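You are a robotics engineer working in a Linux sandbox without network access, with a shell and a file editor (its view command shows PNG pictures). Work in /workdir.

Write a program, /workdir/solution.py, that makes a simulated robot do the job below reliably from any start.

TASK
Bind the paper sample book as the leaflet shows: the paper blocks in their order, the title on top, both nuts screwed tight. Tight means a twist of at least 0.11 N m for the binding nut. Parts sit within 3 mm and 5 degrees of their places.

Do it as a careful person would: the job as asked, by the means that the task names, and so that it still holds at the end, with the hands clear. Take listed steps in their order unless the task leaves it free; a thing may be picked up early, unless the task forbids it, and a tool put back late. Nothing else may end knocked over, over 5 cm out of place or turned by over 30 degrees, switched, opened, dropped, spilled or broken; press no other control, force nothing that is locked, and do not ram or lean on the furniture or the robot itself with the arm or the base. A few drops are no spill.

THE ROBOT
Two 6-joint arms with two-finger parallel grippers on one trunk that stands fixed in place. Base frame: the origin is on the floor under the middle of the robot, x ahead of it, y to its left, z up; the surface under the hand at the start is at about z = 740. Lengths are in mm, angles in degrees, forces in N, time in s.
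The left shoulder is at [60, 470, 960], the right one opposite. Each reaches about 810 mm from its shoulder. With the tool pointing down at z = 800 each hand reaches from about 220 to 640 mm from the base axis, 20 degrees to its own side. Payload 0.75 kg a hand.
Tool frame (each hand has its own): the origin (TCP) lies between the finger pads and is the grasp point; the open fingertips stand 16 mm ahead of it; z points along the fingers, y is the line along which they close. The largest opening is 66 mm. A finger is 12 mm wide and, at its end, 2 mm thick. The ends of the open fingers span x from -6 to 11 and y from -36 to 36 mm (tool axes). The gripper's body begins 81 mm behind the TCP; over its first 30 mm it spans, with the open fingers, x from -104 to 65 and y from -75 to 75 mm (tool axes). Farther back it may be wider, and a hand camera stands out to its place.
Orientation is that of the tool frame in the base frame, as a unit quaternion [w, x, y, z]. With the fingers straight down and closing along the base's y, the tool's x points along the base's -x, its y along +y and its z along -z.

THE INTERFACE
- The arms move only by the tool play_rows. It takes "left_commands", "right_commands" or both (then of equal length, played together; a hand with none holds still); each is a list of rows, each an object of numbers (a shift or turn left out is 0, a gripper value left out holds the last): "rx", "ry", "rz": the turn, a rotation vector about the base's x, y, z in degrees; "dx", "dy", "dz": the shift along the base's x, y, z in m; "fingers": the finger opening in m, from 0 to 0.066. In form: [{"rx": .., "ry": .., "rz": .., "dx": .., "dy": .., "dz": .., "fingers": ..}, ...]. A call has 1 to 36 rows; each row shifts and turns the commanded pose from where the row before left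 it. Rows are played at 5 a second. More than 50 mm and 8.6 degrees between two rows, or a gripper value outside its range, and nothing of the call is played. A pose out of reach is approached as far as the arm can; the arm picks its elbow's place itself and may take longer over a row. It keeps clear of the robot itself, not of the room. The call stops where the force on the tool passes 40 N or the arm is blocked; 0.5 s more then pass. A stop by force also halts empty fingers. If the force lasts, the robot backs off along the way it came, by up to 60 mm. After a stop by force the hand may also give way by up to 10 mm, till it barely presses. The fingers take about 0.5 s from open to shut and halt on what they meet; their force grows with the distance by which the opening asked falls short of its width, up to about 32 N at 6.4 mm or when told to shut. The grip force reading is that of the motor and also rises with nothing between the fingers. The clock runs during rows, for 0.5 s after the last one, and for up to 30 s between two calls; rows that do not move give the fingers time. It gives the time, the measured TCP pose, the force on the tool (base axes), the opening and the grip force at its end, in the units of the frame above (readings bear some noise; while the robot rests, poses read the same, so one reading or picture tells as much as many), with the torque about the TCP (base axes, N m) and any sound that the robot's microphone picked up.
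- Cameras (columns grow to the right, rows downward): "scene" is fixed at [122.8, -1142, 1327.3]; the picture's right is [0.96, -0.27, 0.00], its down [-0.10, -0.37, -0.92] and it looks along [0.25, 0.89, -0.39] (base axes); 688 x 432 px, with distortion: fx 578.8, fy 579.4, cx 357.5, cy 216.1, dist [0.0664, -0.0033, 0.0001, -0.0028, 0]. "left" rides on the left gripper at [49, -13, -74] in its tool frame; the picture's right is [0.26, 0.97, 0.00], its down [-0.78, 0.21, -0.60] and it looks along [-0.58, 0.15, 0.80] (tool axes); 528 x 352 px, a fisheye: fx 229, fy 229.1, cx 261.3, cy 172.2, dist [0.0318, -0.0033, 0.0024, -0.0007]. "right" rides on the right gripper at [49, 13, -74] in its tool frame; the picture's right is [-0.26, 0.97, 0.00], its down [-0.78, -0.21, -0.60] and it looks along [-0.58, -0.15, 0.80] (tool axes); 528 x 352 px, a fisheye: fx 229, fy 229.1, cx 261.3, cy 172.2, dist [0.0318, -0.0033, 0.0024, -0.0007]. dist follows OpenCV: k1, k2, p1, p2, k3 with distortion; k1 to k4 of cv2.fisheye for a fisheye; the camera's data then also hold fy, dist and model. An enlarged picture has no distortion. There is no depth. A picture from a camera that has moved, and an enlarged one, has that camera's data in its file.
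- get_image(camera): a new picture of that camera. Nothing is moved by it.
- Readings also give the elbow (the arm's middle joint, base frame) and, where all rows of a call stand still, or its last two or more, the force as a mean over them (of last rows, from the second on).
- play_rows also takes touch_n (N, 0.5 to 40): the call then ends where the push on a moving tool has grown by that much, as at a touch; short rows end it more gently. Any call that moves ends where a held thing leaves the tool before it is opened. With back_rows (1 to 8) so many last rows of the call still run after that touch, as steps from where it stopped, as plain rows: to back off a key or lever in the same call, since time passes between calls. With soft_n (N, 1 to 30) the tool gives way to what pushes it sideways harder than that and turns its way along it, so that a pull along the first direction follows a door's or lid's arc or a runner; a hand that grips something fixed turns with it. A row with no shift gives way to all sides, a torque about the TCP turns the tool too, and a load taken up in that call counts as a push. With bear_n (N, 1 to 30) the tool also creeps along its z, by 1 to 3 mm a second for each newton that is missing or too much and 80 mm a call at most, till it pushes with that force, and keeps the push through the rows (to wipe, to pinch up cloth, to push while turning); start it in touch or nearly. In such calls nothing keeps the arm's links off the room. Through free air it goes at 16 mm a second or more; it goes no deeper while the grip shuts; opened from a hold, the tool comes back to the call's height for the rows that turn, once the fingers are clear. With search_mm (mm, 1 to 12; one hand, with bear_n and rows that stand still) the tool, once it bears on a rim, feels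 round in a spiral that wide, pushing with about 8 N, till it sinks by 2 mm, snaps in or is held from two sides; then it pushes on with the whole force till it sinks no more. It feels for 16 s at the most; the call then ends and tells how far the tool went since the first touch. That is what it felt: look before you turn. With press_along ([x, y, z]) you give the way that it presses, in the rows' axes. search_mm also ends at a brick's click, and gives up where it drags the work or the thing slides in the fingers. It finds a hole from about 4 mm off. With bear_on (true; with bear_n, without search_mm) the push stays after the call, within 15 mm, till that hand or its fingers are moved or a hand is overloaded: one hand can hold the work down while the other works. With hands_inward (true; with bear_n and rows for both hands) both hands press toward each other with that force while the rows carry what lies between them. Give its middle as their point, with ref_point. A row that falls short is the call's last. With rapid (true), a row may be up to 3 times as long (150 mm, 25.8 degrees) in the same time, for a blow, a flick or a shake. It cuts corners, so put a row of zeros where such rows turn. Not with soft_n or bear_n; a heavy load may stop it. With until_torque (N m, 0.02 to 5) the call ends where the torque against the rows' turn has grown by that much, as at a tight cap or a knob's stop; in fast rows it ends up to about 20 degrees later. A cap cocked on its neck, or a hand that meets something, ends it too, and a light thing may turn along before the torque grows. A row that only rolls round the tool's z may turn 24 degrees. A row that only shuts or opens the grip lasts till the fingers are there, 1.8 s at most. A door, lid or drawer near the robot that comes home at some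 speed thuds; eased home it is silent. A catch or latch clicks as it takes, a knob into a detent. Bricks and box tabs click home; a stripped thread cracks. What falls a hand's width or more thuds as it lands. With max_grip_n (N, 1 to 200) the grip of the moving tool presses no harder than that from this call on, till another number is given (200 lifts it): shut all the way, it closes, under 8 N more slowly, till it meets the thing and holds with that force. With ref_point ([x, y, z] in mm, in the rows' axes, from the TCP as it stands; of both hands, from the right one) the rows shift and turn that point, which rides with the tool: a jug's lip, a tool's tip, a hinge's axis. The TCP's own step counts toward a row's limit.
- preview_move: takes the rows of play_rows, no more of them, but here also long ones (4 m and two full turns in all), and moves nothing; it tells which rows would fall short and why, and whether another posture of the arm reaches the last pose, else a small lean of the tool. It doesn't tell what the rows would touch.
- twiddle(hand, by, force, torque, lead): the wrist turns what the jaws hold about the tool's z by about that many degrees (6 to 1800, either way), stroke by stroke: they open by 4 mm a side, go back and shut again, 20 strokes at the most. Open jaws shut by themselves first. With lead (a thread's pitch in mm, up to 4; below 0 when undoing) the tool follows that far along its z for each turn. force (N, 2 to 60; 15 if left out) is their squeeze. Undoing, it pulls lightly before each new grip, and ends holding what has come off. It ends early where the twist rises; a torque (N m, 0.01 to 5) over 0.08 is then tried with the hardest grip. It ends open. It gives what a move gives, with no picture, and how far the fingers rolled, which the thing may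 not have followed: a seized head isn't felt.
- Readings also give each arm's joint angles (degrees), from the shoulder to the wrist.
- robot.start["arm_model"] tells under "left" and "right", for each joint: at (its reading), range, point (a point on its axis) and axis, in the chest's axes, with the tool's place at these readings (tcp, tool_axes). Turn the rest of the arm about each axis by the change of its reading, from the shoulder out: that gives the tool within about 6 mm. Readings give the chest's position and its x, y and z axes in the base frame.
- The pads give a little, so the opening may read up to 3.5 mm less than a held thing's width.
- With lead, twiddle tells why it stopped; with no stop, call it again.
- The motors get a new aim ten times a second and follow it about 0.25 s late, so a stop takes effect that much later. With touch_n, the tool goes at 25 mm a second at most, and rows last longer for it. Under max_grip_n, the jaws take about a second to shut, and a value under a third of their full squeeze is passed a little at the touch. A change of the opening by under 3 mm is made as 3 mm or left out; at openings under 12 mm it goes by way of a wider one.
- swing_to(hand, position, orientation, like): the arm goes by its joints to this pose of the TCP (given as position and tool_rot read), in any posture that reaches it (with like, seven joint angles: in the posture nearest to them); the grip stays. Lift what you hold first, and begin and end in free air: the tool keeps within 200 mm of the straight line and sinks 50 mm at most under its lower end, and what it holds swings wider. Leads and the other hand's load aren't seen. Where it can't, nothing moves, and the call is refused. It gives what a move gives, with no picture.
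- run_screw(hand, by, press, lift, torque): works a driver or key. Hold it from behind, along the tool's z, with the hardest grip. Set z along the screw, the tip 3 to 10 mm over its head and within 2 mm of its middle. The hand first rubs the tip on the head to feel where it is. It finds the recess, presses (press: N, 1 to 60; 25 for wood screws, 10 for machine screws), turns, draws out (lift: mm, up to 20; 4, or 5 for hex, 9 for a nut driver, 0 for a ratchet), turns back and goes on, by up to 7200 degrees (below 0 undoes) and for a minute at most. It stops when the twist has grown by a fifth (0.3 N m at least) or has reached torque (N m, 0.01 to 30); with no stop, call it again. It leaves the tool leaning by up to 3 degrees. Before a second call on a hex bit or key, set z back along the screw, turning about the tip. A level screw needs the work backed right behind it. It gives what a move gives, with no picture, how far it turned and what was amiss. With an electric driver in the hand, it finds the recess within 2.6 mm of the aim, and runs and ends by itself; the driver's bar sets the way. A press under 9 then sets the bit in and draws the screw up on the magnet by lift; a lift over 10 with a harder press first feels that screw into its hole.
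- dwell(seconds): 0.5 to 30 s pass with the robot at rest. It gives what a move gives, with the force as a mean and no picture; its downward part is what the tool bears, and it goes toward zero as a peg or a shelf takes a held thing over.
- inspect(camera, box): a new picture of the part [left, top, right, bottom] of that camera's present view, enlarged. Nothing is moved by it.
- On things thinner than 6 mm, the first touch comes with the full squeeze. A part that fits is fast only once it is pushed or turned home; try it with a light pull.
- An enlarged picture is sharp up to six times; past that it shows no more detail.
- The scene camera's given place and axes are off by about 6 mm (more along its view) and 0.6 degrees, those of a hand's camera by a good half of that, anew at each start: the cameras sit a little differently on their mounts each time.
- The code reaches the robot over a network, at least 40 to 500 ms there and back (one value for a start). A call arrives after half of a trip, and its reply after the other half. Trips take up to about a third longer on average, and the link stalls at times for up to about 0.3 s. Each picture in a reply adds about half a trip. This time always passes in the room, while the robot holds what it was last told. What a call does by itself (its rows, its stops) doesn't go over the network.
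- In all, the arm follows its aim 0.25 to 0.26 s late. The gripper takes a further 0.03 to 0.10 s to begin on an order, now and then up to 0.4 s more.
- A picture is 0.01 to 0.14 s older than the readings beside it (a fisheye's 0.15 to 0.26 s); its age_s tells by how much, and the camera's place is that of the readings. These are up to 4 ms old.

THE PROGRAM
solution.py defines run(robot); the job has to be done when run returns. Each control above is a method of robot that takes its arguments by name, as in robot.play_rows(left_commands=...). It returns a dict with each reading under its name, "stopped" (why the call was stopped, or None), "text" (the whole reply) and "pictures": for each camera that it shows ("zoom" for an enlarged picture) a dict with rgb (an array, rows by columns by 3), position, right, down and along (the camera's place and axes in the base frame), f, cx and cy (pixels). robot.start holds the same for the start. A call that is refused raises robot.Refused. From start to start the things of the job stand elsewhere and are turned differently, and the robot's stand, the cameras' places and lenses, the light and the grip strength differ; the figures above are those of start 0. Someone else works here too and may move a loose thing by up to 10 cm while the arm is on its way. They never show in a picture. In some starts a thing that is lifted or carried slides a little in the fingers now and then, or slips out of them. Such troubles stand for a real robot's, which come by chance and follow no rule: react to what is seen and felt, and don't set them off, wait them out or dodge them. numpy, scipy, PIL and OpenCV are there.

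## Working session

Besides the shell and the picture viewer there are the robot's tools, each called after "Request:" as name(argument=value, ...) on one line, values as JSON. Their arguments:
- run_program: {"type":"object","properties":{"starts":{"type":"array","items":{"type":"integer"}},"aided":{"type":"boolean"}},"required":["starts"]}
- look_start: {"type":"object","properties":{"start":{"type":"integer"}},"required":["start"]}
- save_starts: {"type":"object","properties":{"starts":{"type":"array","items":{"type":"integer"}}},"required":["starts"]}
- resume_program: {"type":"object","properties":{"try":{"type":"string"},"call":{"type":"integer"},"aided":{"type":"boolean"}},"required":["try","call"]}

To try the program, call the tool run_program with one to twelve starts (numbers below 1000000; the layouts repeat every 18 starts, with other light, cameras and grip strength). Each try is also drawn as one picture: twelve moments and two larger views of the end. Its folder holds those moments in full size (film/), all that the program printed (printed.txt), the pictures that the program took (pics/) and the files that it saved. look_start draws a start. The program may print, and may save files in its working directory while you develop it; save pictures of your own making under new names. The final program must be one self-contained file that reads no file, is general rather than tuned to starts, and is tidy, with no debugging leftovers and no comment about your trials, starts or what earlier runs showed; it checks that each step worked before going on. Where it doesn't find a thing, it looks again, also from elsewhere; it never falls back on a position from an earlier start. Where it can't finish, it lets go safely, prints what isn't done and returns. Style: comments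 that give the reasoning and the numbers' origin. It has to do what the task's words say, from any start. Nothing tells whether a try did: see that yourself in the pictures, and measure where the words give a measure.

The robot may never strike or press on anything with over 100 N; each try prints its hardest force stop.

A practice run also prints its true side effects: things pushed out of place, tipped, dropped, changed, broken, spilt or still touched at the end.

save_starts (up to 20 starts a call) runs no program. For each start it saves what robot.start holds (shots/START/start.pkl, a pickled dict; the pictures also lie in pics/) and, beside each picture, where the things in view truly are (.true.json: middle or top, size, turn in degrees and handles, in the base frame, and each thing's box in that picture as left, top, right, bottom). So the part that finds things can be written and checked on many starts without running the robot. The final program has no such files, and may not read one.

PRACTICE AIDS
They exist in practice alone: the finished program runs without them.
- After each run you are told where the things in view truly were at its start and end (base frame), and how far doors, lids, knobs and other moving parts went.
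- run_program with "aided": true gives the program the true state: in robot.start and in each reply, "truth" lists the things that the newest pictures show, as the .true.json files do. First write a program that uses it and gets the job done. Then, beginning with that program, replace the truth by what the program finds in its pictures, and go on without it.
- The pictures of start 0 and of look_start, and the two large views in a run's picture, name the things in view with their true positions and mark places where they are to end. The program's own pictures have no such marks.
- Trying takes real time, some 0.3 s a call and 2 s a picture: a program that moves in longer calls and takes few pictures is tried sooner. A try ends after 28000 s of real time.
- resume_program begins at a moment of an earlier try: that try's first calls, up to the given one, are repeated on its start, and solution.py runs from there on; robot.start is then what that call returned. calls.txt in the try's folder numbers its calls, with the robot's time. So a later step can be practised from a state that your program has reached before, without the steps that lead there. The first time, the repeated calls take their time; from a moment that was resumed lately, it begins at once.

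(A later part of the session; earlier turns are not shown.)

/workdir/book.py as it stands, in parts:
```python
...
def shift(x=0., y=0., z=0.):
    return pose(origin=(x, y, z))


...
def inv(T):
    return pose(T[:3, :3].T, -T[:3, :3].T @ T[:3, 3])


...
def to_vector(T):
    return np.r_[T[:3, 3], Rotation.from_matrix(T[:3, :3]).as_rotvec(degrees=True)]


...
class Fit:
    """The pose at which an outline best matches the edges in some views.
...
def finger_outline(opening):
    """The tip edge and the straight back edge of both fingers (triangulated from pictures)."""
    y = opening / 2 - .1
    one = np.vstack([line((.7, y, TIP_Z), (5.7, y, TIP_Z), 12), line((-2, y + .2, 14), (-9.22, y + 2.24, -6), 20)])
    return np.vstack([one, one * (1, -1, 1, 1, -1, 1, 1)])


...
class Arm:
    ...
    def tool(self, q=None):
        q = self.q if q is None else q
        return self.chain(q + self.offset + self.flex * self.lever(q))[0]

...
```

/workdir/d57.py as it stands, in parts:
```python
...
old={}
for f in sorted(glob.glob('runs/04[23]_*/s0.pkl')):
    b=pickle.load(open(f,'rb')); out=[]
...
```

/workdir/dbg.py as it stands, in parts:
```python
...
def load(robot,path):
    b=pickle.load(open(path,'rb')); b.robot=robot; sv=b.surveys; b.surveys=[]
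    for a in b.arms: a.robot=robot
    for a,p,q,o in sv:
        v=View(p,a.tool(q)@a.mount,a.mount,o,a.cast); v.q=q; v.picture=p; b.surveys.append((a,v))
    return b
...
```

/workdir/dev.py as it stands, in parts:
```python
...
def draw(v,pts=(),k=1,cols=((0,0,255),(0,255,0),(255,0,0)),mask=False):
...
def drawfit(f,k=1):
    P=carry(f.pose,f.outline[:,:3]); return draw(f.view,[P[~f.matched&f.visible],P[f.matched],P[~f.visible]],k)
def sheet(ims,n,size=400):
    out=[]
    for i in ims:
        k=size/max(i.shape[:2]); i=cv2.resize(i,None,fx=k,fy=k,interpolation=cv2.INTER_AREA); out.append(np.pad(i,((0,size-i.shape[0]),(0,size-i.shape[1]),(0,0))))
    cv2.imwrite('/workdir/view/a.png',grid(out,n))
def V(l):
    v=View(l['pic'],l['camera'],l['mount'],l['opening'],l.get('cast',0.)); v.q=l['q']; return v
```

Request:
run_program(starts=[19,25,29,33,34,35,38,40,41,42,44,47], aided=true)

```text
start 19: the program ran to its end; ended at 598 s after 386 calls; force stops 0; side effects: none; picture: runs/049_start19/film.png
truly, at the start (base frame, mm): back cover middle [487.0, 40.0, 768.0], turned -125.0 degrees; blue paper block middle [482.0, -239.0, 760.0], turned -90.0 degrees; green paper block middle [401.0, 361.0, 760.0], turned -92.0 degrees; yellow paper block middle [591.0, 355.0, 760.0], turned -95.0 degrees; pink paper block middle [387.0, -240.0, 760.0], turned -90.0 degrees; white paper block middle [496.0, 358.0, 760.0], turned -92.0 degrees; front cover middle [577.0, -238.0, 757.0], turned -92.0 degrees; binding nut middle [463.0, 214.0, 750.0], turned 179.0 degrees; binding nut middle [594.0, -119.0, 753.0], turned 71.0 degrees; cover board middle [472.0, -229.0, 748.0], turned -89.0 degrees; paper board middle [485.0, 348.0, 748.0],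 turned -92.0 degrees
truly, at the end (base frame, mm): back cover middle [368.0, -5.0, 768.0], turned -90.0 degrees; blue paper block middle [369.0, -5.0, 747.0], turned -90.0 degrees; green paper block middle [368.0, -6.0, 755.0], turned -90.0 degrees; yellow paper block middle [368.0, -6.0, 763.0], turned -90.0 degrees; pink paper block middle [368.0, -6.0, 771.0], turned -90.0 degrees; white paper block middle [368.0, -5.0, 779.0], turned -90.0 degrees; front cover middle [369.0, -5.0, 784.0], turned -90.0 degrees; binding nut middle [463.0, 214.0, 750.0], turned 179.0 degrees; binding nut middle [594.0, -119.0, 753.0], turned 71.0 degrees; paper board middle [485.0, 348.0, 748.0], turned -92.0 degrees; cover board middle [472.0, -229.0, 748.0], turned -89.0 degrees
['blue@0', 'pink@0', 'whit@20'] OK

start 25: the program ran to its end; ended at 769 s after 339 calls; force stops 0; side effects: none; picture: runs/049_start25/film.png
truly, at the start (base frame, mm): back cover middle [472.0, 18.0, 768.0], turned -60.0 degrees; blue paper block middle [442.0, -268.0, 760.0], turned -89.0 degrees; green paper block middle [347.0, 361.0, 760.0], turned -91.0 degrees; yellow paper block middle [537.0, 361.0, 760.0], turned -93.0 degrees; pink paper block middle [347.0, -270.0, 760.0], turned -90.0 degrees; white paper block middle [442.0, 361.0, 760.0], turned -90.0 degrees; front cover middle [537.0, -266.0, 757.0], turned -92.0 degrees; binding nut middle [416.0, 233.0, 753.0], turned 147.0 degrees; binding nut middle [419.0, -367.0, 753.0], turned -123.0 degrees; cover board middle [432.0, -258.0, 748.0], turned -89.0 degrees; paper board middle [432.0, 351.0, 748.0], turned -90.0 degrees
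truly, at the end (base frame, mm): back cover middle [376.0, 6.0, 768.0], turned -95.0 degrees; blue paper block middle [376.0, 6.0, 747.0], turned -94.0 degrees; green paper block middle [376.0, 6.0, 755.0], turned -94.0 degrees; yellow paper block middle [434.0, -4.0, 744.0], turned 85.0 degrees; pink paper block middle [347.0, -270.0, 760.0], turned -90.0 degrees; white paper block middle [442.0, 361.0, 760.0], turned -90.0 degrees; front cover middle [537.0, -266.0, 757.0], turned -92.0 degrees; binding nut middle [416.0, 233.0, 753.0], turned 147.0 degrees; binding nut middle [419.0, -367.0, 753.0], turned -123.0 degrees; paper board middle [432.0, 351.0, 748.0], turned -90.0 degrees; cover board middle [432.0, -258.0, 748.0], turned -89.0 degrees
['blue@85', 'yell@60'] FAIL threading the yellow block: Trouble('the yellow block cannot be picked up')

start 29: the program ran to its end; ended at 655 s after 385 calls; force stops 0; side effects: none; picture: runs/049_start29/film.png
truly, at the start (base frame, mm): back cover middle [544.0, 170.0, 768.0], turned 121.0 degrees; blue paper block middle [547.0, -208.0, 760.0], turned -86.0 degrees; green paper block middle [432.0, 447.0, 760.0], turned -91.0 degrees; yellow paper block middle [622.0, 446.0, 760.0], turned -94.0 degrees; pink paper block middle [452.0, -217.0, 760.0], turned -86.0 degrees; white paper block middle [527.0, 446.0, 760.0], turned -90.0 degrees; front cover middle [642.0, -199.0, 757.0], turned -88.0 degrees; binding nut middle [638.0, 325.0, 753.0], turned -2.0 degrees; binding nut middle [544.0, -91.0, 753.0], turned 151.0 degrees; cover board middle [536.0, -199.0, 748.0], turned -85.0 degrees
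truly, at the end (base frame, mm): back cover middle [416.0, 2.0, 768.0], turned -90.0 degrees; blue paper block middle [416.0, 2.0, 747.0], turned -90.0 degrees; green paper block middle [415.0, 2.0, 755.0], turned -90.0 degrees; yellow paper block middle [416.0, 2.0, 763.0], turned -90.0 degrees; pink paper block middle [415.0, 2.0, 771.0], turned -90.0 degrees; white paper block middle [416.0, 2.0, 779.0], turned -90.0 degrees; front cover middle [416.0, 3.0, 784.0], turned -91.0 degrees; binding nut middle [638.0, 325.0, 753.0], turned -2.0 degrees; binding nut middle [538.0, -89.0, 753.0], turned 151.0 degrees; paper board middle [517.0, 436.0, 748.0], turned -90.0 degrees; cover board middle [530.0, -197.0, 748.0], turned -85.0 degrees
[] OK

start 33: the program ran to its end; ended at 729 s after 437 calls; force stops 0; side effects: none; picture: runs/049_start33/film.png
truly, at the start (base frame, mm): back cover middle [568.0, 21.0, 768.0], turned 85.0 degrees; blue paper block middle [501.0, -242.0, 760.0], turned -92.0 degrees; green paper block middle [380.0, 333.0, 760.0], turned -89.0 degrees; yellow paper block middle [570.0, 339.0, 760.0], turned -91.0 degrees; pink paper block middle [406.0, -240.0, 760.0], turned -92.0 degrees; white paper block middle [475.0, 336.0, 760.0], turned -88.0 degrees; front cover middle [596.0, -244.0, 757.0], turned -94.0 degrees; binding nut middle [467.0, 238.0, 753.0], turned -166.0 degrees; binding nut middle [632.0, -147.0, 753.0], turned -57.0 degrees; cover board middle [491.0, -232.0, 748.0], turned -91.0 degrees; paper board middle [465.0, 326.0, 748.0], turned -88.0 degrees
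truly, at the end (base frame, mm): back cover middle [361.0, -7.0, 768.0], turned -93.0 degrees; blue paper block middle [362.0, -7.0, 747.0], turned -93.0 degrees; green paper block middle [361.0, -7.0, 755.0], turned -93.0 degrees; yellow paper block middle [362.0, -7.0, 763.0], turned -93.0 degrees; pink paper block middle [361.0, -6.0, 771.0], turned -94.0 degrees; white paper block middle [361.0, -7.0, 779.0], turned -93.0 degrees; front cover middle [361.0, -7.0, 784.0], turned -93.0 degrees; binding nut middle [467.0, 238.0, 753.0], turned -166.0 degrees; binding nut middle [632.0, -147.0, 753.0], turned -57.0 degrees; paper board middle [465.0, 326.0, 748.0], turned -88.0 degrees; cover board middle [491.0, -232.0, 748.0], turned -91.0 degrees
['blue@85', 'pink@40', 'whit@20'] OK

start 34: the program ran to its end; ended at 761 s after 432 calls; force stops 0; side effects: none; picture: runs/049_start34/film.png
truly, at the start (base frame, mm): back cover middle [531.0, 120.0, 768.0], turned -124.0 degrees; blue paper block middle [497.0, -251.0, 760.0], turned -95.0 degrees; green paper block middle [406.0, 387.0, 760.0], turned -93.0 degrees; yellow paper block middle [596.0, 379.0, 760.0], turned -96.0 degrees; pink paper block middle [402.0, -244.0, 760.0], turned -95.0 degrees; white paper block middle [501.0, 383.0, 760.0], turned -93.0 degrees; front cover middle [592.0, -259.0, 757.0], turned -97.0 degrees; binding nut middle [581.0, 470.0, 753.0], turned 82.0 degrees; binding nut middle [459.0, -151.0, 753.0], turned 139.0 degrees; paper board middle [490.0, 373.0, 748.0], turned -92.0 degrees; cover board middle [488.0, -241.0, 748.0], turned -94.0 degrees
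truly, at the end (base frame, mm): back cover middle [377.0, 0.0, 768.0], turned -90.0 degrees; blue paper block middle [377.0, 0.0, 747.0], turned -91.0 degrees; green paper block middle [377.0, 0.0, 755.0], turned -91.0 degrees; yellow paper block middle [377.0, -1.0, 763.0], turned -90.0 degrees; pink paper block middle [377.0, -1.0, 771.0], turned -90.0 degrees; white paper block middle [377.0, -1.0, 779.0], turned -90.0 degrees; front cover middle [377.0, -1.0, 784.0], turned -90.0 degrees; binding nut middle [581.0, 470.0, 753.0], turned 82.0 degrees; binding nut middle [459.0, -151.0, 753.0], turned 139.0 degrees; paper board middle [490.0, 373.0, 748.0], turned -92.0 degrees; cover board middle [488.0, -241.0, 748.0], turned -94.0 degrees
['gree@0', 'yell@0', 'fron@0'] OK

start 35: the program ran to its end; ended at 275 s after 119 calls; force stops 0; side effects: none; picture: runs/049_start35/film.png
truly, at the start (base frame, mm): back cover middle [485.0, 138.0, 768.0], turned 123.0 degrees; blue paper block middle [498.0, -187.0, 760.0], turned -93.0 degrees; green paper block middle [409.0, 401.0, 760.0], turned -91.0 degrees; yellow paper block middle [599.0, 400.0, 760.0], turned -94.0 degrees; pink paper block middle [403.0, -183.0, 760.0], turned -94.0 degrees; white paper block middle [504.0, 401.0, 760.0], turned -90.0 degrees; front cover middle [593.0, -191.0, 757.0], turned -96.0 degrees; binding nut middle [338.0, 411.0, 750.0], turned -170.0 degrees; binding nut middle [565.0, -92.0, 753.0], turned 25.0 degrees; cover board middle [489.0, -177.0, 748.0], turned -93.0 degrees; paper board middle [493.0, 391.0, 748.0], turned -90.0 degrees
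truly, at the end (base frame, mm): back cover middle [377.0, 35.0, 768.0], turned -93.0 degrees; blue paper block middle [376.0, 33.0, 772.0], turned -86.0 degrees; green paper block middle [409.0, 401.0, 760.0], turned -91.0 degrees; yellow paper block middle [599.0, 400.0, 760.0], turned -94.0 degrees; pink paper block middle [403.0, -183.0, 760.0], turned -94.0 degrees; white paper block middle [504.0, 401.0, 760.0], turned -90.0 degrees; front cover middle [593.0, -191.0, 757.0], turned -96.0 degrees; binding nut middle [338.0, 411.0, 750.0], turned -170.0 degrees; binding nut middle [565.0, -92.0, 753.0], turned 25.0 degrees; paper board middle [493.0, 391.0, 748.0], turned -90.0 degrees; cover board middle [489.0, -177.0, 748.0], turned -93.0 degrees
['blue@40'] FAIL threading the blue block: Trouble('the blue block is out of reach')

start 38: the program ran to its end; ended at 757 s after 450 calls; force stops 0; side effects: none; picture: runs/049_start38/film.png
truly, at the start (base frame, mm): back cover middle [536.0, 10.0, 768.0], turned 166.0 degrees; blue paper block middle [489.0, -280.0, 760.0], turned -95.0 degrees; green paper block middle [398.0, 357.0, 760.0], turned -98.0 degrees; yellow paper block middle [586.0, 332.0, 760.0], turned -101.0 degrees; pink paper block middle [395.0, -274.0, 760.0], turned -95.0 degrees; white paper block middle [492.0, 344.0, 760.0], turned -98.0 degrees; front cover middle [584.0, -287.0, 757.0], turned -97.0 degrees; binding nut middle [363.0, 219.0, 750.0], turned 0.0 degrees; binding nut middle [563.0, -153.0, 753.0], turned -33.0 degrees; cover board middle [480.0, -270.0, 748.0], turned -94.0 degrees
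truly, at the end (base frame, mm): back cover middle [367.0, 3.0, 768.0], turned -87.0 degrees; blue paper block middle [367.0, 3.0, 747.0], turned -87.0 degrees; green paper block middle [367.0, 3.0, 755.0], turned -87.0 degrees; yellow paper block middle [368.0, 2.0, 763.0], turned -87.0 degrees; pink paper block middle [368.0, 2.0, 771.0], turned -87.0 degrees; white paper block middle [367.0, 3.0, 779.0], turned -87.0 degrees; front cover middle [367.0, 3.0, 784.0], turned -87.0 degrees; binding nut middle [363.0, 219.0, 750.0], turned 0.0 degrees; binding nut middle [563.0, -153.0, 753.0], turned -33.0 degrees; paper board middle [481.0, 336.0, 748.0], turned -97.0 degrees; cover board middle [480.0, -270.0, 748.0], turned -94.0 degrees
['blue@40', 'yell@60', 'whit@0'] OK

start 40: the program ran to its end; ended at 653 s after 442 calls; force stops 0; side effects: none; picture: runs/049_start40/film.png
truly, at the start (base frame, mm): back cover middle [412.0, 30.0, 768.0], turned -102.0 degrees; blue paper block middle [399.0, -279.0, 760.0], turned -90.0 degrees; green paper block middle [305.0, 299.0, 760.0], turned -84.0 degrees; yellow paper block middle [494.0, 320.0, 760.0], turned -87.0 degrees; pink paper block middle [304.0, -281.0, 760.0], turned -90.0 degrees; white paper block middle [399.0, 309.0, 760.0], turned -84.0 degrees; front cover middle [494.0, -277.0, 757.0], turned -92.0 degrees; binding nut middle [479.0, 193.0, 753.0], turned 4.0 degrees; binding nut middle [330.0, -154.0, 753.0], turned 28.0 degrees; cover board middle [389.0, -269.0, 748.0], turned -89.0 degrees; paper board middle [390.0, 298.0, 748.0], turned -84.0 degrees
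truly, at the end (base frame, mm): back cover middle [302.0, 2.0, 768.0], turned -92.0 degrees; blue paper block middle [302.0, 2.0, 747.0], turned -92.0 degrees; green paper block middle [301.0, 2.0, 755.0], turned -92.0 degrees; yellow paper block middle [302.0, 2.0, 763.0], turned -92.0 degrees; pink paper block middle [302.0, 3.0, 771.0], turned -92.0 degrees; white paper block middle [302.0, 2.0, 779.0], turned -92.0 degrees; front cover middle [302.0, 2.0, 784.0], turned -92.0 degrees; binding nut middle [479.0, 193.0, 753.0], turned 4.0 degrees; binding nut middle [330.0, -154.0, 753.0], turned 28.0 degrees; paper board middle [390.0, 298.0, 748.0], turned -84.0 degrees; cover board middle [389.0, -269.0, 748.0], turned -89.0 degrees
['blue@0', 'yell@0', 'whit@0'] OK

start 41: the program ran to its end; ended at 853 s after 498 calls; force stops 0; side effects: none; picture: runs/049_start41/film.png
truly, at the start (base frame, mm): back cover middle [599.0, -39.0, 768.0], turned -14.0 degrees; blue paper block middle [540.0, -305.0, 760.0], turned -91.0 degrees; green paper block middle [443.0, 304.0, 760.0], turned -94.0 degrees; yellow paper block middle [633.0, 293.0, 760.0], turned -97.0 degrees; pink paper block middle [445.0, -305.0, 760.0], turned -91.0 degrees; white paper block middle [538.0, 299.0, 760.0], turned -93.0 degrees; front cover middle [635.0, -306.0, 757.0], turned -93.0 degrees; binding nut middle [469.0, 399.0, 753.0], turned -100.0 degrees; binding nut middle [442.0, -191.0, 753.0], turned -158.0 degrees; cover board middle [530.0, -295.0, 748.0], turned -90.0 degrees; paper board middle [528.0, 289.0, 748.0], turned -93.0 degrees
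truly, at the end (base frame, mm): back cover middle [414.0, -1.0, 768.0], turned -93.0 degrees; blue paper block middle [415.0, -1.0, 747.0], turned -93.0 degrees; green paper block middle [414.0, -1.0, 755.0], turned -93.0 degrees; yellow paper block middle [414.0, -1.0, 763.0], turned -93.0 degrees; pink paper block middle [414.0, -2.0, 771.0], turned -93.0 degrees; white paper block middle [415.0, -2.0, 779.0], turned -93.0 degrees; front cover middle [481.0, -39.0, 741.0], turned -92.0 degrees; binding nut middle [469.0, 399.0, 753.0], turned -100.0 degrees; binding nut middle [442.0, -191.0, 753.0], turned -158.0 degrees; paper board middle [528.0, 289.0, 748.0], turned -93.0 degrees; cover board middle [530.0, -295.0, 748.0], turned -90.0 degrees
['gree@20', 'yell@0', 'fron@85'] FAIL threading the front cover: Trouble('the front cover is nowhere to be seen')

start 42: the program ran to its end; ended at 427 s after 237 calls; force stops 0; side effects: none; picture: runs/049_start42/film.png
truly, at the start (base frame, mm): back cover middle [402.0, 112.0, 768.0], turned -82.0 degrees; blue paper block middle [380.0, -255.0, 760.0], turned -95.0 degrees; green paper block middle [289.0, 402.0, 760.0], turned -85.0 degrees; yellow paper block middle [478.0, 420.0, 760.0], turned -88.0 degrees; pink paper block middle [285.0, -248.0, 760.0], turned -95.0 degrees; white paper block middle [384.0, 411.0, 760.0], turned -85.0 degrees; front cover middle [475.0, -261.0, 757.0], turned -97.0 degrees; binding nut middle [284.0, 279.0, 753.0], turned 177.0 degrees; binding nut middle [397.0, -115.0, 750.0], turned -171.0 degrees; cover board middle [371.0, -244.0, 748.0], turned -94.0 degrees; sample book leaflet middle [658.0, 120.0, 873.0], turned -88.0 degrees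; paper board middle [375.0, 400.0, 748.0], turned -84.0 degrees
truly, at the end (base frame, mm): back cover middle [291.0, -7.0, 768.0], turned -90.0 degrees; blue paper block middle [292.0, -7.0, 747.0], turned 90.0 degrees; green paper block middle [292.0, -7.0, 755.0], turned -90.0 degrees; yellow paper block middle [283.0, -6.0, 781.0], turned -90.0 degrees; pink paper block middle [285.0, -248.0, 760.0], turned -95.0 degrees; white paper block middle [384.0, 411.0, 760.0], turned -85.0 degrees; front cover middle [475.0, -261.0, 757.0], turned -97.0 degrees; binding nut middle [284.0, 279.0, 753.0], turned 177.0 degrees; binding nut middle [397.0, -115.0, 750.0], turned -171.0 degrees; paper board middle [375.0, 400.0, 748.0], turned -84.0 degrees; cover board middle [371.0, -244.0, 748.0], turned -94.0 degrees
['blue@85', 'yell@40'] FAIL threading the yellow block: Trouble('the yellow block is out of reach')

start 44: the program ran to its end; ended at 99 s after 53 calls; force stops 0; side effects: none; picture: runs/049_start44/film.png
truly, at the start (base frame, mm): back cover middle [522.0, 68.0, 768.0], turned 104.0 degrees; blue paper block middle [440.0, -204.0, 760.0], turned -94.0 degrees; green paper block middle [356.0, 339.0, 760.0], turned -89.0 degrees; yellow paper block middle [546.0, 343.0, 760.0], turned -92.0 degrees; pink paper block middle [345.0, -198.0, 760.0], turned -95.0 degrees; white paper block middle [451.0, 341.0, 760.0], turned -89.0 degrees; front cover middle [535.0, -209.0, 757.0], turned -97.0 degrees; binding nut middle [298.0, 319.0, 753.0], turned 136.0 degrees; binding nut middle [530.0, -80.0, 753.0], turned -46.0 degrees; cover board middle [431.0, -193.0, 748.0], turned -94.0 degrees; paper board middle [441.0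, 331.0, 748.0], turned -89.0 degrees
truly, at the end (base frame, mm): back cover middle [522.0, 68.0, 768.0], turned 104.0 degrees; blue paper block middle [440.0, -204.0, 760.0], turned -94.0 degrees; green paper block middle [356.0, 339.0, 760.0], turned -89.0 degrees; yellow paper block middle [546.0, 343.0, 760.0], turned -92.0 degrees; pink paper block middle [345.0, -198.0, 760.0], turned -95.0 degrees; white paper block middle [451.0, 341.0, 760.0], turned -89.0 degrees; front cover middle [535.0, -209.0, 757.0], turned -97.0 degrees; binding nut middle [298.0, 319.0, 753.0], turned 136.0 degrees; binding nut middle [530.0, -80.0, 753.0], turned -46.0 degrees; paper board middle [441.0, 331.0, 748.0], turned -89.0 degrees; cover board middle [431.0, -193.0, 748.0], turned -94.0 degrees
[] FAIL laying the back cover ready: Trouble('the right camera cannot be calibrated')

start 47: the program ran to its end; ended at 681 s after 402 calls; force stops 0; side effects: none; picture: runs/049_start47/film.png
truly, at the start (base frame, mm): back cover middle [544.0, 170.0, 768.0], turned 121.0 degrees; blue paper block middle [547.0, -208.0, 760.0], turned -86.0 degrees; green paper block middle [432.0, 447.0, 760.0], turned -91.0 degrees; yellow paper block middle [622.0, 446.0, 760.0], turned -94.0 degrees; pink paper block middle [452.0, -217.0, 760.0], turned -86.0 degrees; white paper block middle [527.0, 446.0, 760.0], turned -90.0 degrees; front cover middle [642.0, -199.0, 757.0], turned -88.0 degrees; binding nut middle [638.0, 325.0, 753.0], turned -2.0 degrees; binding nut middle [544.0, -91.0, 753.0], turned 151.0 degrees; cover board middle [536.0, -199.0, 748.0], turned -85.0 degrees; paper board middle [517.0, 436.0, 748.0], turned -90.0 degrees
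truly, at the end (base frame, mm): back cover middle [420.0, 2.0, 768.0], turned -92.0 degrees; blue paper block middle [420.0, 2.0, 747.0], turned -92.0 degrees; green paper block middle [419.0, 2.0, 755.0], turned -92.0 degrees; yellow paper block middle [420.0, 2.0, 763.0], turned -92.0 degrees; pink paper block middle [419.0, 2.0, 771.0], turned -92.0 degrees; white paper block middle [420.0, 1.0, 779.0], turned -92.0 degrees; front cover middle [420.0, 2.0, 784.0], turned -92.0 degrees; binding nut middle [638.0, 325.0, 753.0], turned -2.0 degrees; binding nut middle [545.0, -91.0, 753.0], turned 151.0 degrees; paper board middle [517.0, 436.0, 748.0], turned -90.0 degrees; cover board middle [536.0, -199.0, 748.0], turned -85.0 degrees
[] OK
```

```bash
cd /workdir; head -30 runs/049_start44/out.txt | cut -c1-200; python - <<'E'
from dev import *
L=pickle.load(open('runs/049_start44/log.pkl','rb'))['log']; print([(k,l['side'][0],'F' if l['pic'].get('model')=='fisheye' else 'z') for k,l in enumerate(L)])
ks=[k for k,l in enumerate(L) if l['side']=='right']
ims=[]
for k in ks[:20]:
    im=draw(V(L[k])); cv2.putText(im,str(k),(5,30),0,1,(0,0,255),2); ims.append(im)
sheet(ims,5,310)
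E
```

```text
{'green block': 0.0, 'yellow block': 20.0, 'white block': 0.0}
== laying the back cover ready call 0 pic 0 real 0 cpu 1
Traceback (most recent call last):
  File "solution.py", line 22, in run
    TAG[0]='nut%d'%(k-7) if k>6 else name.split()[2]; print('==',name,calls(),'pic',len(LOG),'real %.0f cpu %.0f'%(time.time()-t0,time.process_time())); step()
                                                                                                                                                         ~~~~^^
  File "/workdir/book.py", line 1616, in prepare
    self.calibrate(arm)
    ~~~~~~~~~~~~~~^^^^^
  File "/workdir/book.py", line 955, in calibrate
    raise Trouble(f'the {arm.side} camera cannot be calibrated')
book.Trouble: the right camera cannot be calibrated
V2 blu -244,145,20.0/162; gre 303,96,20.0/167; yel 261,-90,20.0/164; pin -215,236,20.0/161; whi 282,3,20.0/167; fro -272,54,17.0/159; bin 298,157,13.0/32; bin -146,28,13.0/-150
END FAIL laying the back cover ready: Trouble('the right camera cannot be calibrated') call 53 real 167
[(0, 'l', 'F'), (1, 'l', 'F'), (2, 'l', 'z'), (3, 'l', 'z'), (4, 'l', 'z'), (5, 'l', 'z'), (6, 'l', 'z'), (7, 'l', 'z'), (8, 'l', 'z'), (9, 'l', 'z'), (10, 'l', 'z'), (11, 'l', 'z'), (12, 'l', 'z'), (13, 'l', 'z'), (14, 'r', 'z'), (15, 'r', 'z'), (16, 'r', 'z'), (17, 'r', 'z'), (18, 'r', 'z'), (19, 'r', 'z'), (20, 'r', 'z'), (21, 'r', 'z'), (22, 'r', 'z'), (23, 'r', 'z'), (24, 'r', 'z'), (25, 'r', 'z'), (26, 'r', 'z'), (27, 'r', 'z'), (28, 'r', 'z'), (29, 'r', 'z'), (30, 'r', 'z')]
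```

View /workdir/view/a.png

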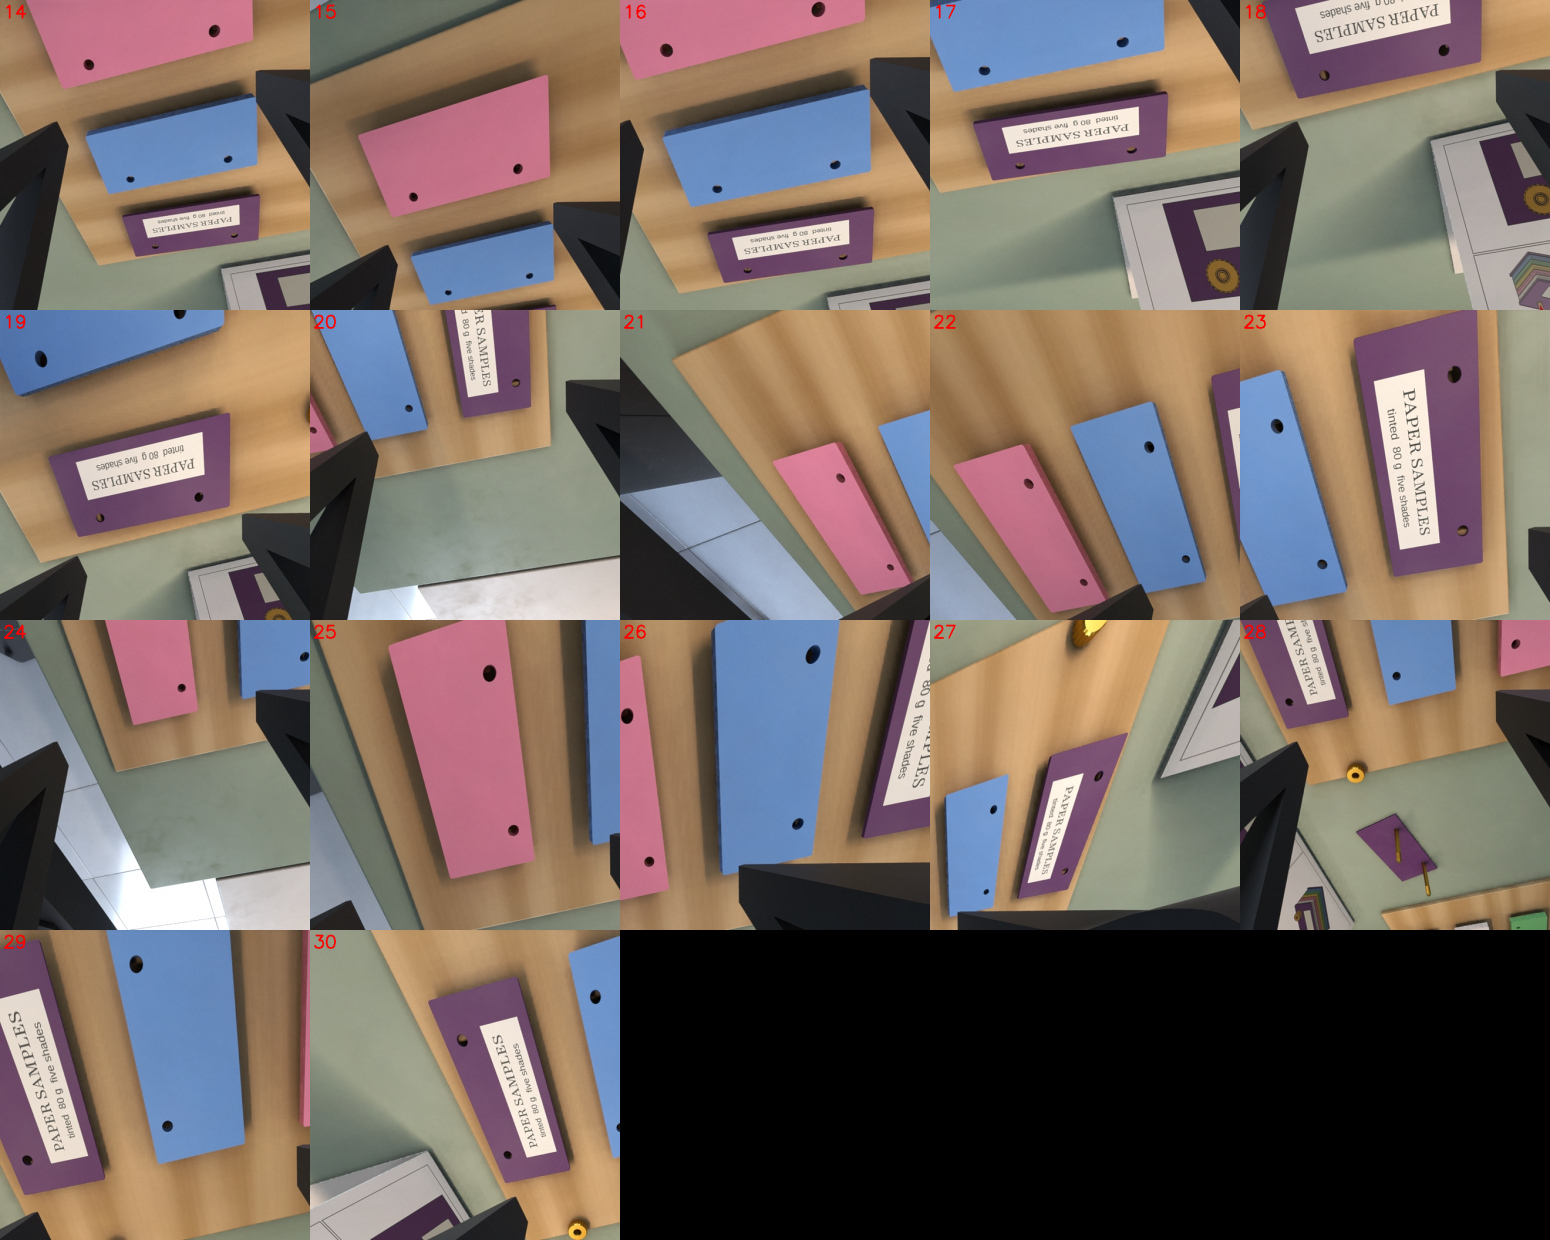

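```bash
cd /workdir; cat > d58.py <<'E'
from dev import *
L=pickle.load(open('runs/049_start44/log.pkl','rb'))['log']
ims=[]
for k in (14,18,20,24,28,2):
    l=L[k]; v=V(l); v.clear[:]=1; tool=l['camera']@inv(l['mount']); o=finger_outline(l['opening'])
    fits=[Fit(v,tool@shift(*s),lambda e:o,(9,9,9,.3,.3,.3),3) for s in product((-4,0,4),repeat=3)]
    f=max(fits,key=lambda f:f.share)
    print(k,l['opening'],v.size,v.focal,'share %.2f vis %.2f'%(f.share,f.visible.mean()),to_vector(inv(tool)@f.pose),sorted(round(x.share,2) for x in fits)[-6:])
    ims.append(drawfit(f))
sheet(ims,3,520)
for r in ('043_start44','048_start44'):
    L=pickle.load(open(f'runs/{r}/log.pkl','rb'))['log']; R=[l for l in L if l['side']=='right']
    print(r,[to_vector(inv(R[0]['mount'])@l['mount']).round(1).tolist() for l in R[:8]],R[0]['opening'])
E
OMP_NUM_THREADS=1 timeout 550 python d58.py
```

```text
14 66.0 [528 528] [474.3 474.3] share 0.70 vis 1.00 [ 3.32  4.89  3.02 -0.06 -0.05  0.02] [np.float64(0.61), np.float64(0.62), np.float64(0.62), np.float64(0.62), np.float64(0.7), np.float64(0.7)]
18 66.0 [528 528] [474.3 474.3] share 0.67 vis 1.00 [ 4.06  5.54  1.54 -0.09 -0.05  0.04] [np.float64(0.55), np.float64(0.55), np.float64(0.58), np.float64(0.62), np.float64(0.67), np.float64(0.67)]
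20 66.0 [528 528] [474.3 474.3] share 0.72 vis 1.00 [ 2.75  4.41  4.1  -0.08 -0.05  0.05] [np.float64(0.55), np.float64(0.72), np.float64(0.72), np.float64(0.72), np.float64(0.72), np.float64(0.72)]
24 66.0 [528 528] [474.3 474.3] share 0.53 vis 1.00 [ 2.27  3.98  5.05 -0.07 -0.05  0.03] [np.float64(0.52), np.float64(0.52), np.float64(0.52), np.float64(0.52), np.float64(0.53), np.float64(0.53)]
28 66.0 [528 528] [474.3 474.3] share 0.52 vis 1.00 [ 2.38  4.08  4.81 -0.08 -0.05  0.04] [np.float64(0.52), np.float64(0.52), np.float64(0.52), np.float64(0.52), np.float64(0.52), np.float64(0.52)]
2 66.0 [528 528] [467.2 467.2] share 1.00 vis 1.00 [ 4.13  0.64 -3.94 -0.17  0.03  0.27] [np.float64(1.0), np.float64(1.0), np.float64(1.0), np.float64(1.0), np.float64(1.0), np.float64(1.0)]
043_start44 [[0.0, 0.0, 0.0, 0.0, 0.0, 0.0], [0.0, 0.0, 0.0, 0.0, 0.0, 0.0], [0.0, 0.0, 0.0, 0.0, 0.0, 0.0], [0.0, 0.0, 0.0, 0.0, 0.0, 0.0], [0.0, 0.0, 0.0, 0.0, 0.0, 0.0], [0.0, 0.0, 0.0, 0.0, 0.0, 0.0], [0.0, 0.0, 0.0, 0.0, 0.0, 0.0], [0.0, 0.0, 0.0, 0.0, 0.0, 0.0]] 66.0
048_start44 [[0.0, 0.0, 0.0, 0.0, 0.0, 0.0], [0.0, 0.0, 0.0, 0.0, 0.0, 0.0], [0.0, 0.0, 0.0, 0.0, 0.0, 0.0], [0.0, 0.0, 0.0, 0.0, 0.0, 0.0], [0.0, 0.0, 0.0, 0.0, 0.0, 0.0], [0.0, 0.0, 0.0, 0.0, 0.0, 0.0], [0.0, 0.0, 0.0, 0.0, 0.0, 0.0], [0.0, 0.0, 0.0, 0.0, 0.0, 0.0]] 66.0
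```

View /workdir/view/a.png

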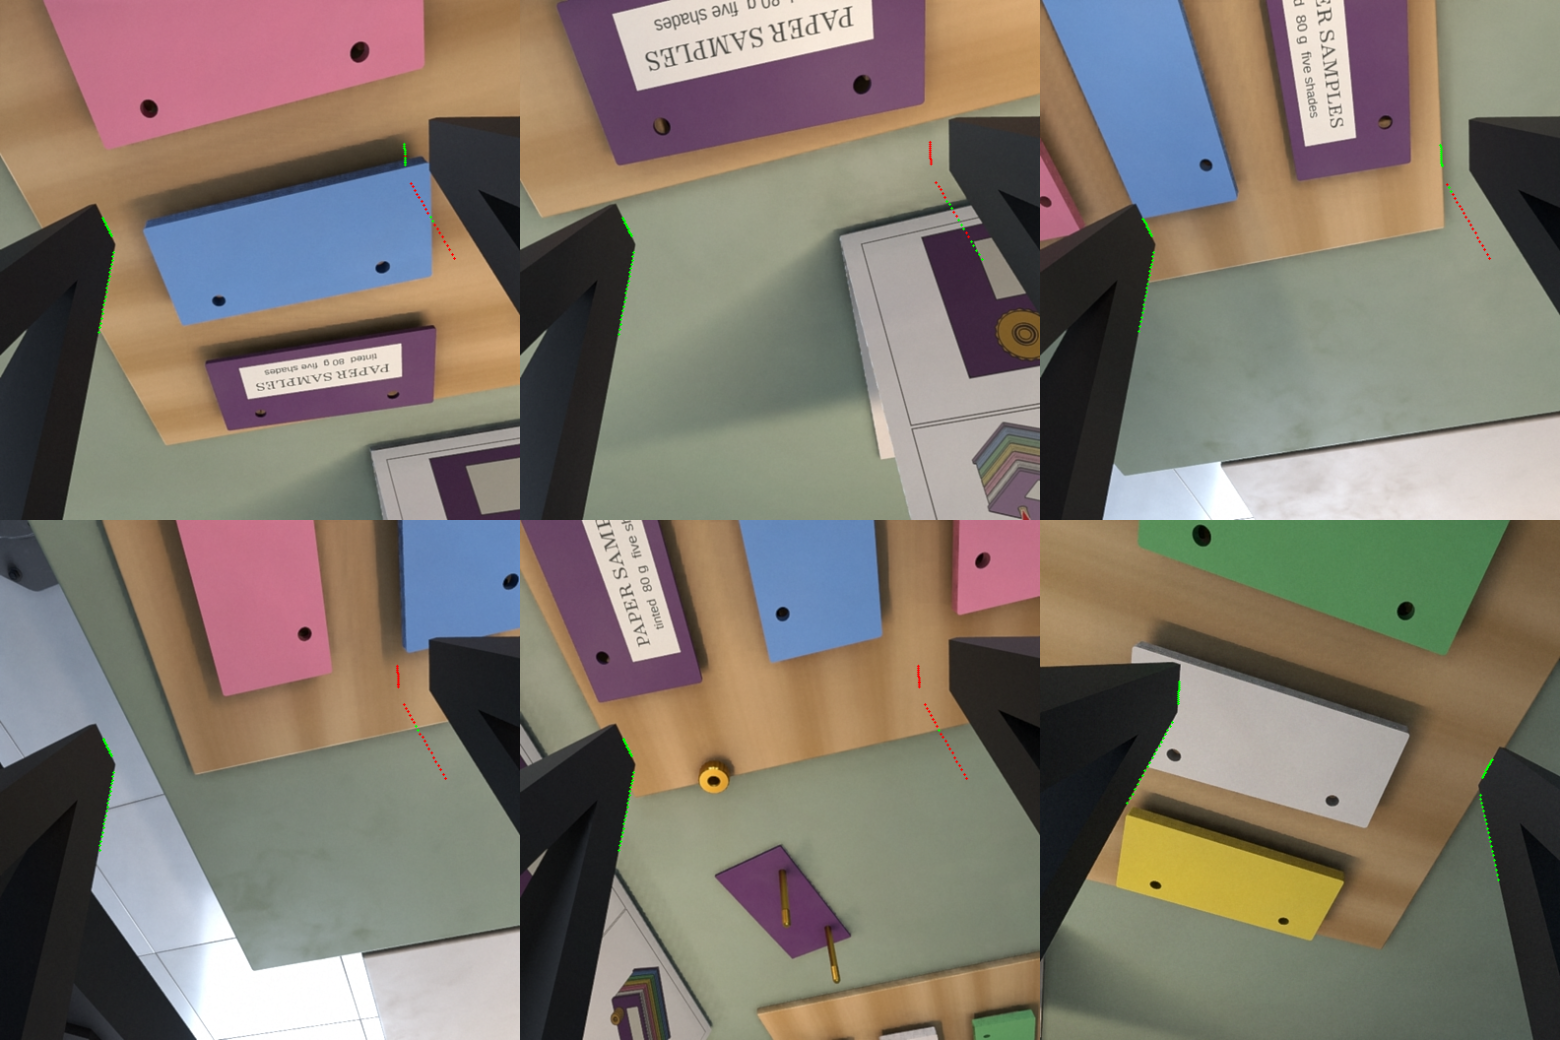

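```bash
cd /workdir; cat > d58.py <<'E'
from dev import *
import glob
L=pickle.load(open('runs/049_start44/log.pkl','rb'))['log']
S=sorted(product((0,-4,4,-8,8,-12,12),repeat=3),key=np.linalg.norm)
def fit(l):
    v=V(l); v.clear[:]=1; tool=l['camera']@inv(l['mount']); o=finger_outline(l['opening'])
    for n,s in enumerate(S):
        f=Fit(v,tool@shift(*s),lambda e:o,(9,9,9,.3,.3,.3),3)
        if f.share>.9: return n,s,round(f.share,2),to_vector(inv(tool)@f.pose)
t=time.time()
for k in (14,18,20,24,28): print(k,fit(L[k]),time.time()-t)
for f in sorted(glob.glob('runs/04[23]_*/s0.pkl')):
    b=pickle.load(open(f,'rb')); L=pickle.load(open(f.replace('s0','log'),'rb'))['log']; out=[]
    for a in b.arms:
        R=[l for l in L if l['side']==a.side]; m=R[0]['mount']; n=next(k for k,l in enumerate(R) if abs(l['mount']-m).max()>1e-6)
        out.append((n,to_vector(m@inv(a.mount))[:3].round(1).tolist()))
    print(f[5:16],out)
E
OMP_NUM_THREADS=1 timeout 550 python d58.py
```

```text
14 (48, (4, 8, 0), np.float64(1.0), array([ 6.38,  7.61, -3.2 , -0.15, -0.03,  0.13])) 0.7688450813293457
18 (48, (4, 8, 0), np.float64(1.0), array([ 6.38,  7.61, -3.21, -0.15, -0.04,  0.13])) 1.587311029434204
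20 (30, (0, 8, 0), np.float64(1.0), array([ 6.38,  7.61, -3.18, -0.15, -0.04,  0.13])) 2.2669320106506348
24 (30, (0, 8, 0), np.float64(1.0), array([ 6.38,  7.61, -3.2 , -0.15, -0.04,  0.13])) 3.3971304893493652
28 (30, (0, 8, 0), np.float64(1.0), array([ 6.38,  7.61, -3.19, -0.15, -0.04,  0.13])) 4.081259250640869
042_start19 [(4, [-6.9, 4.9, 0.8]), (2, [1.5, 0.4, -5.3])]
042_start21 [(3, [-3.4, -2.7, 3.4]), (2, [0.7, 3.4, 1.3])]
042_start24 [(2, [0.4, -5.1, 3.3]), (2, [0.8, 0.7, 1.8])]
042_start25 [(3, [-0.4, 0.7, -2.2]), (1, [-0.3, 2.8, 2.6])]
042_start26 [(5, [3.9, 1.1, -1.4]), (1, [0.6, -4.3, -3.0])]
042_start27 [(4, [-3.9, 5.3, 3.3]), (1, [-4.9, 2.1, 2.8])]
042_start29 [(2, [1.7, 1.9, -3.0]), (3, [4.2, 2.9, -1.5])]
042_start31 [(3, [-2.6, 5.3, 4.8]), (2, [-1.9, -1.6, 2.4])]
042_start32 [(4, [2.1, 0.3, -2.2]), (1, [0.5, 1.3, 5.4])]
042_start33 [(3, [-2.3, 0.0, 1.6]), (2, [2.6, 3.1, 0.8])]
042_start34 [(3, [4.3, 2.0, -1.0]), (3, [-3.5, -1.2, 4.3])]
042_start35 [(5, [5.6, -0.5, -3.0]), (2, [-4.3, -2.2, 4.9])]
043_start36 [(2, [-2.7, 0.7, 2.4]), (1, [0.5, 0.8, 0.2])]
043_start38 [(3, [2.8, -4.7, 3.2]), (2, [0.1, -1.8, -1.3])]
043_start40 [(2, [-3.3, -1.2, 6.3]), (1, [2.1, 1.2, -4.7])]
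043_start41 [(5, [-1.1, 1.6, 4.2]), (1, [-0.0, -0.6, -3.4])]
043_start42 [(2, [-1.2, -1.7, 0.1]), (2, [1.1, 3.1, 1.6])]
043_start44 [(3, [4.2, 0.7, -3.9]), (11, [6.4, 7.6, -3.2])]
043_start45 [(5, [3.3, 0.1, -1.2]), (2, [6.5, 1.9, -4.0])]
043_start46 [(2, [-3.9, 1.3, -0.5]), (1, [2.8, -0.6, -0.5])]
043_start48 [(2, [4.1, -1.5, 1.3]), (3, [2.1, 0.2, -2.2])]
043_start49 [(6, [-5.4, 2.8, 5.6]), (2, [-5.0, -0.6, 6.5])]
043_start50 [(3, [-0.9, 0.9, -0.2]), (2, [0.0, 0.7, 2.9])]
```

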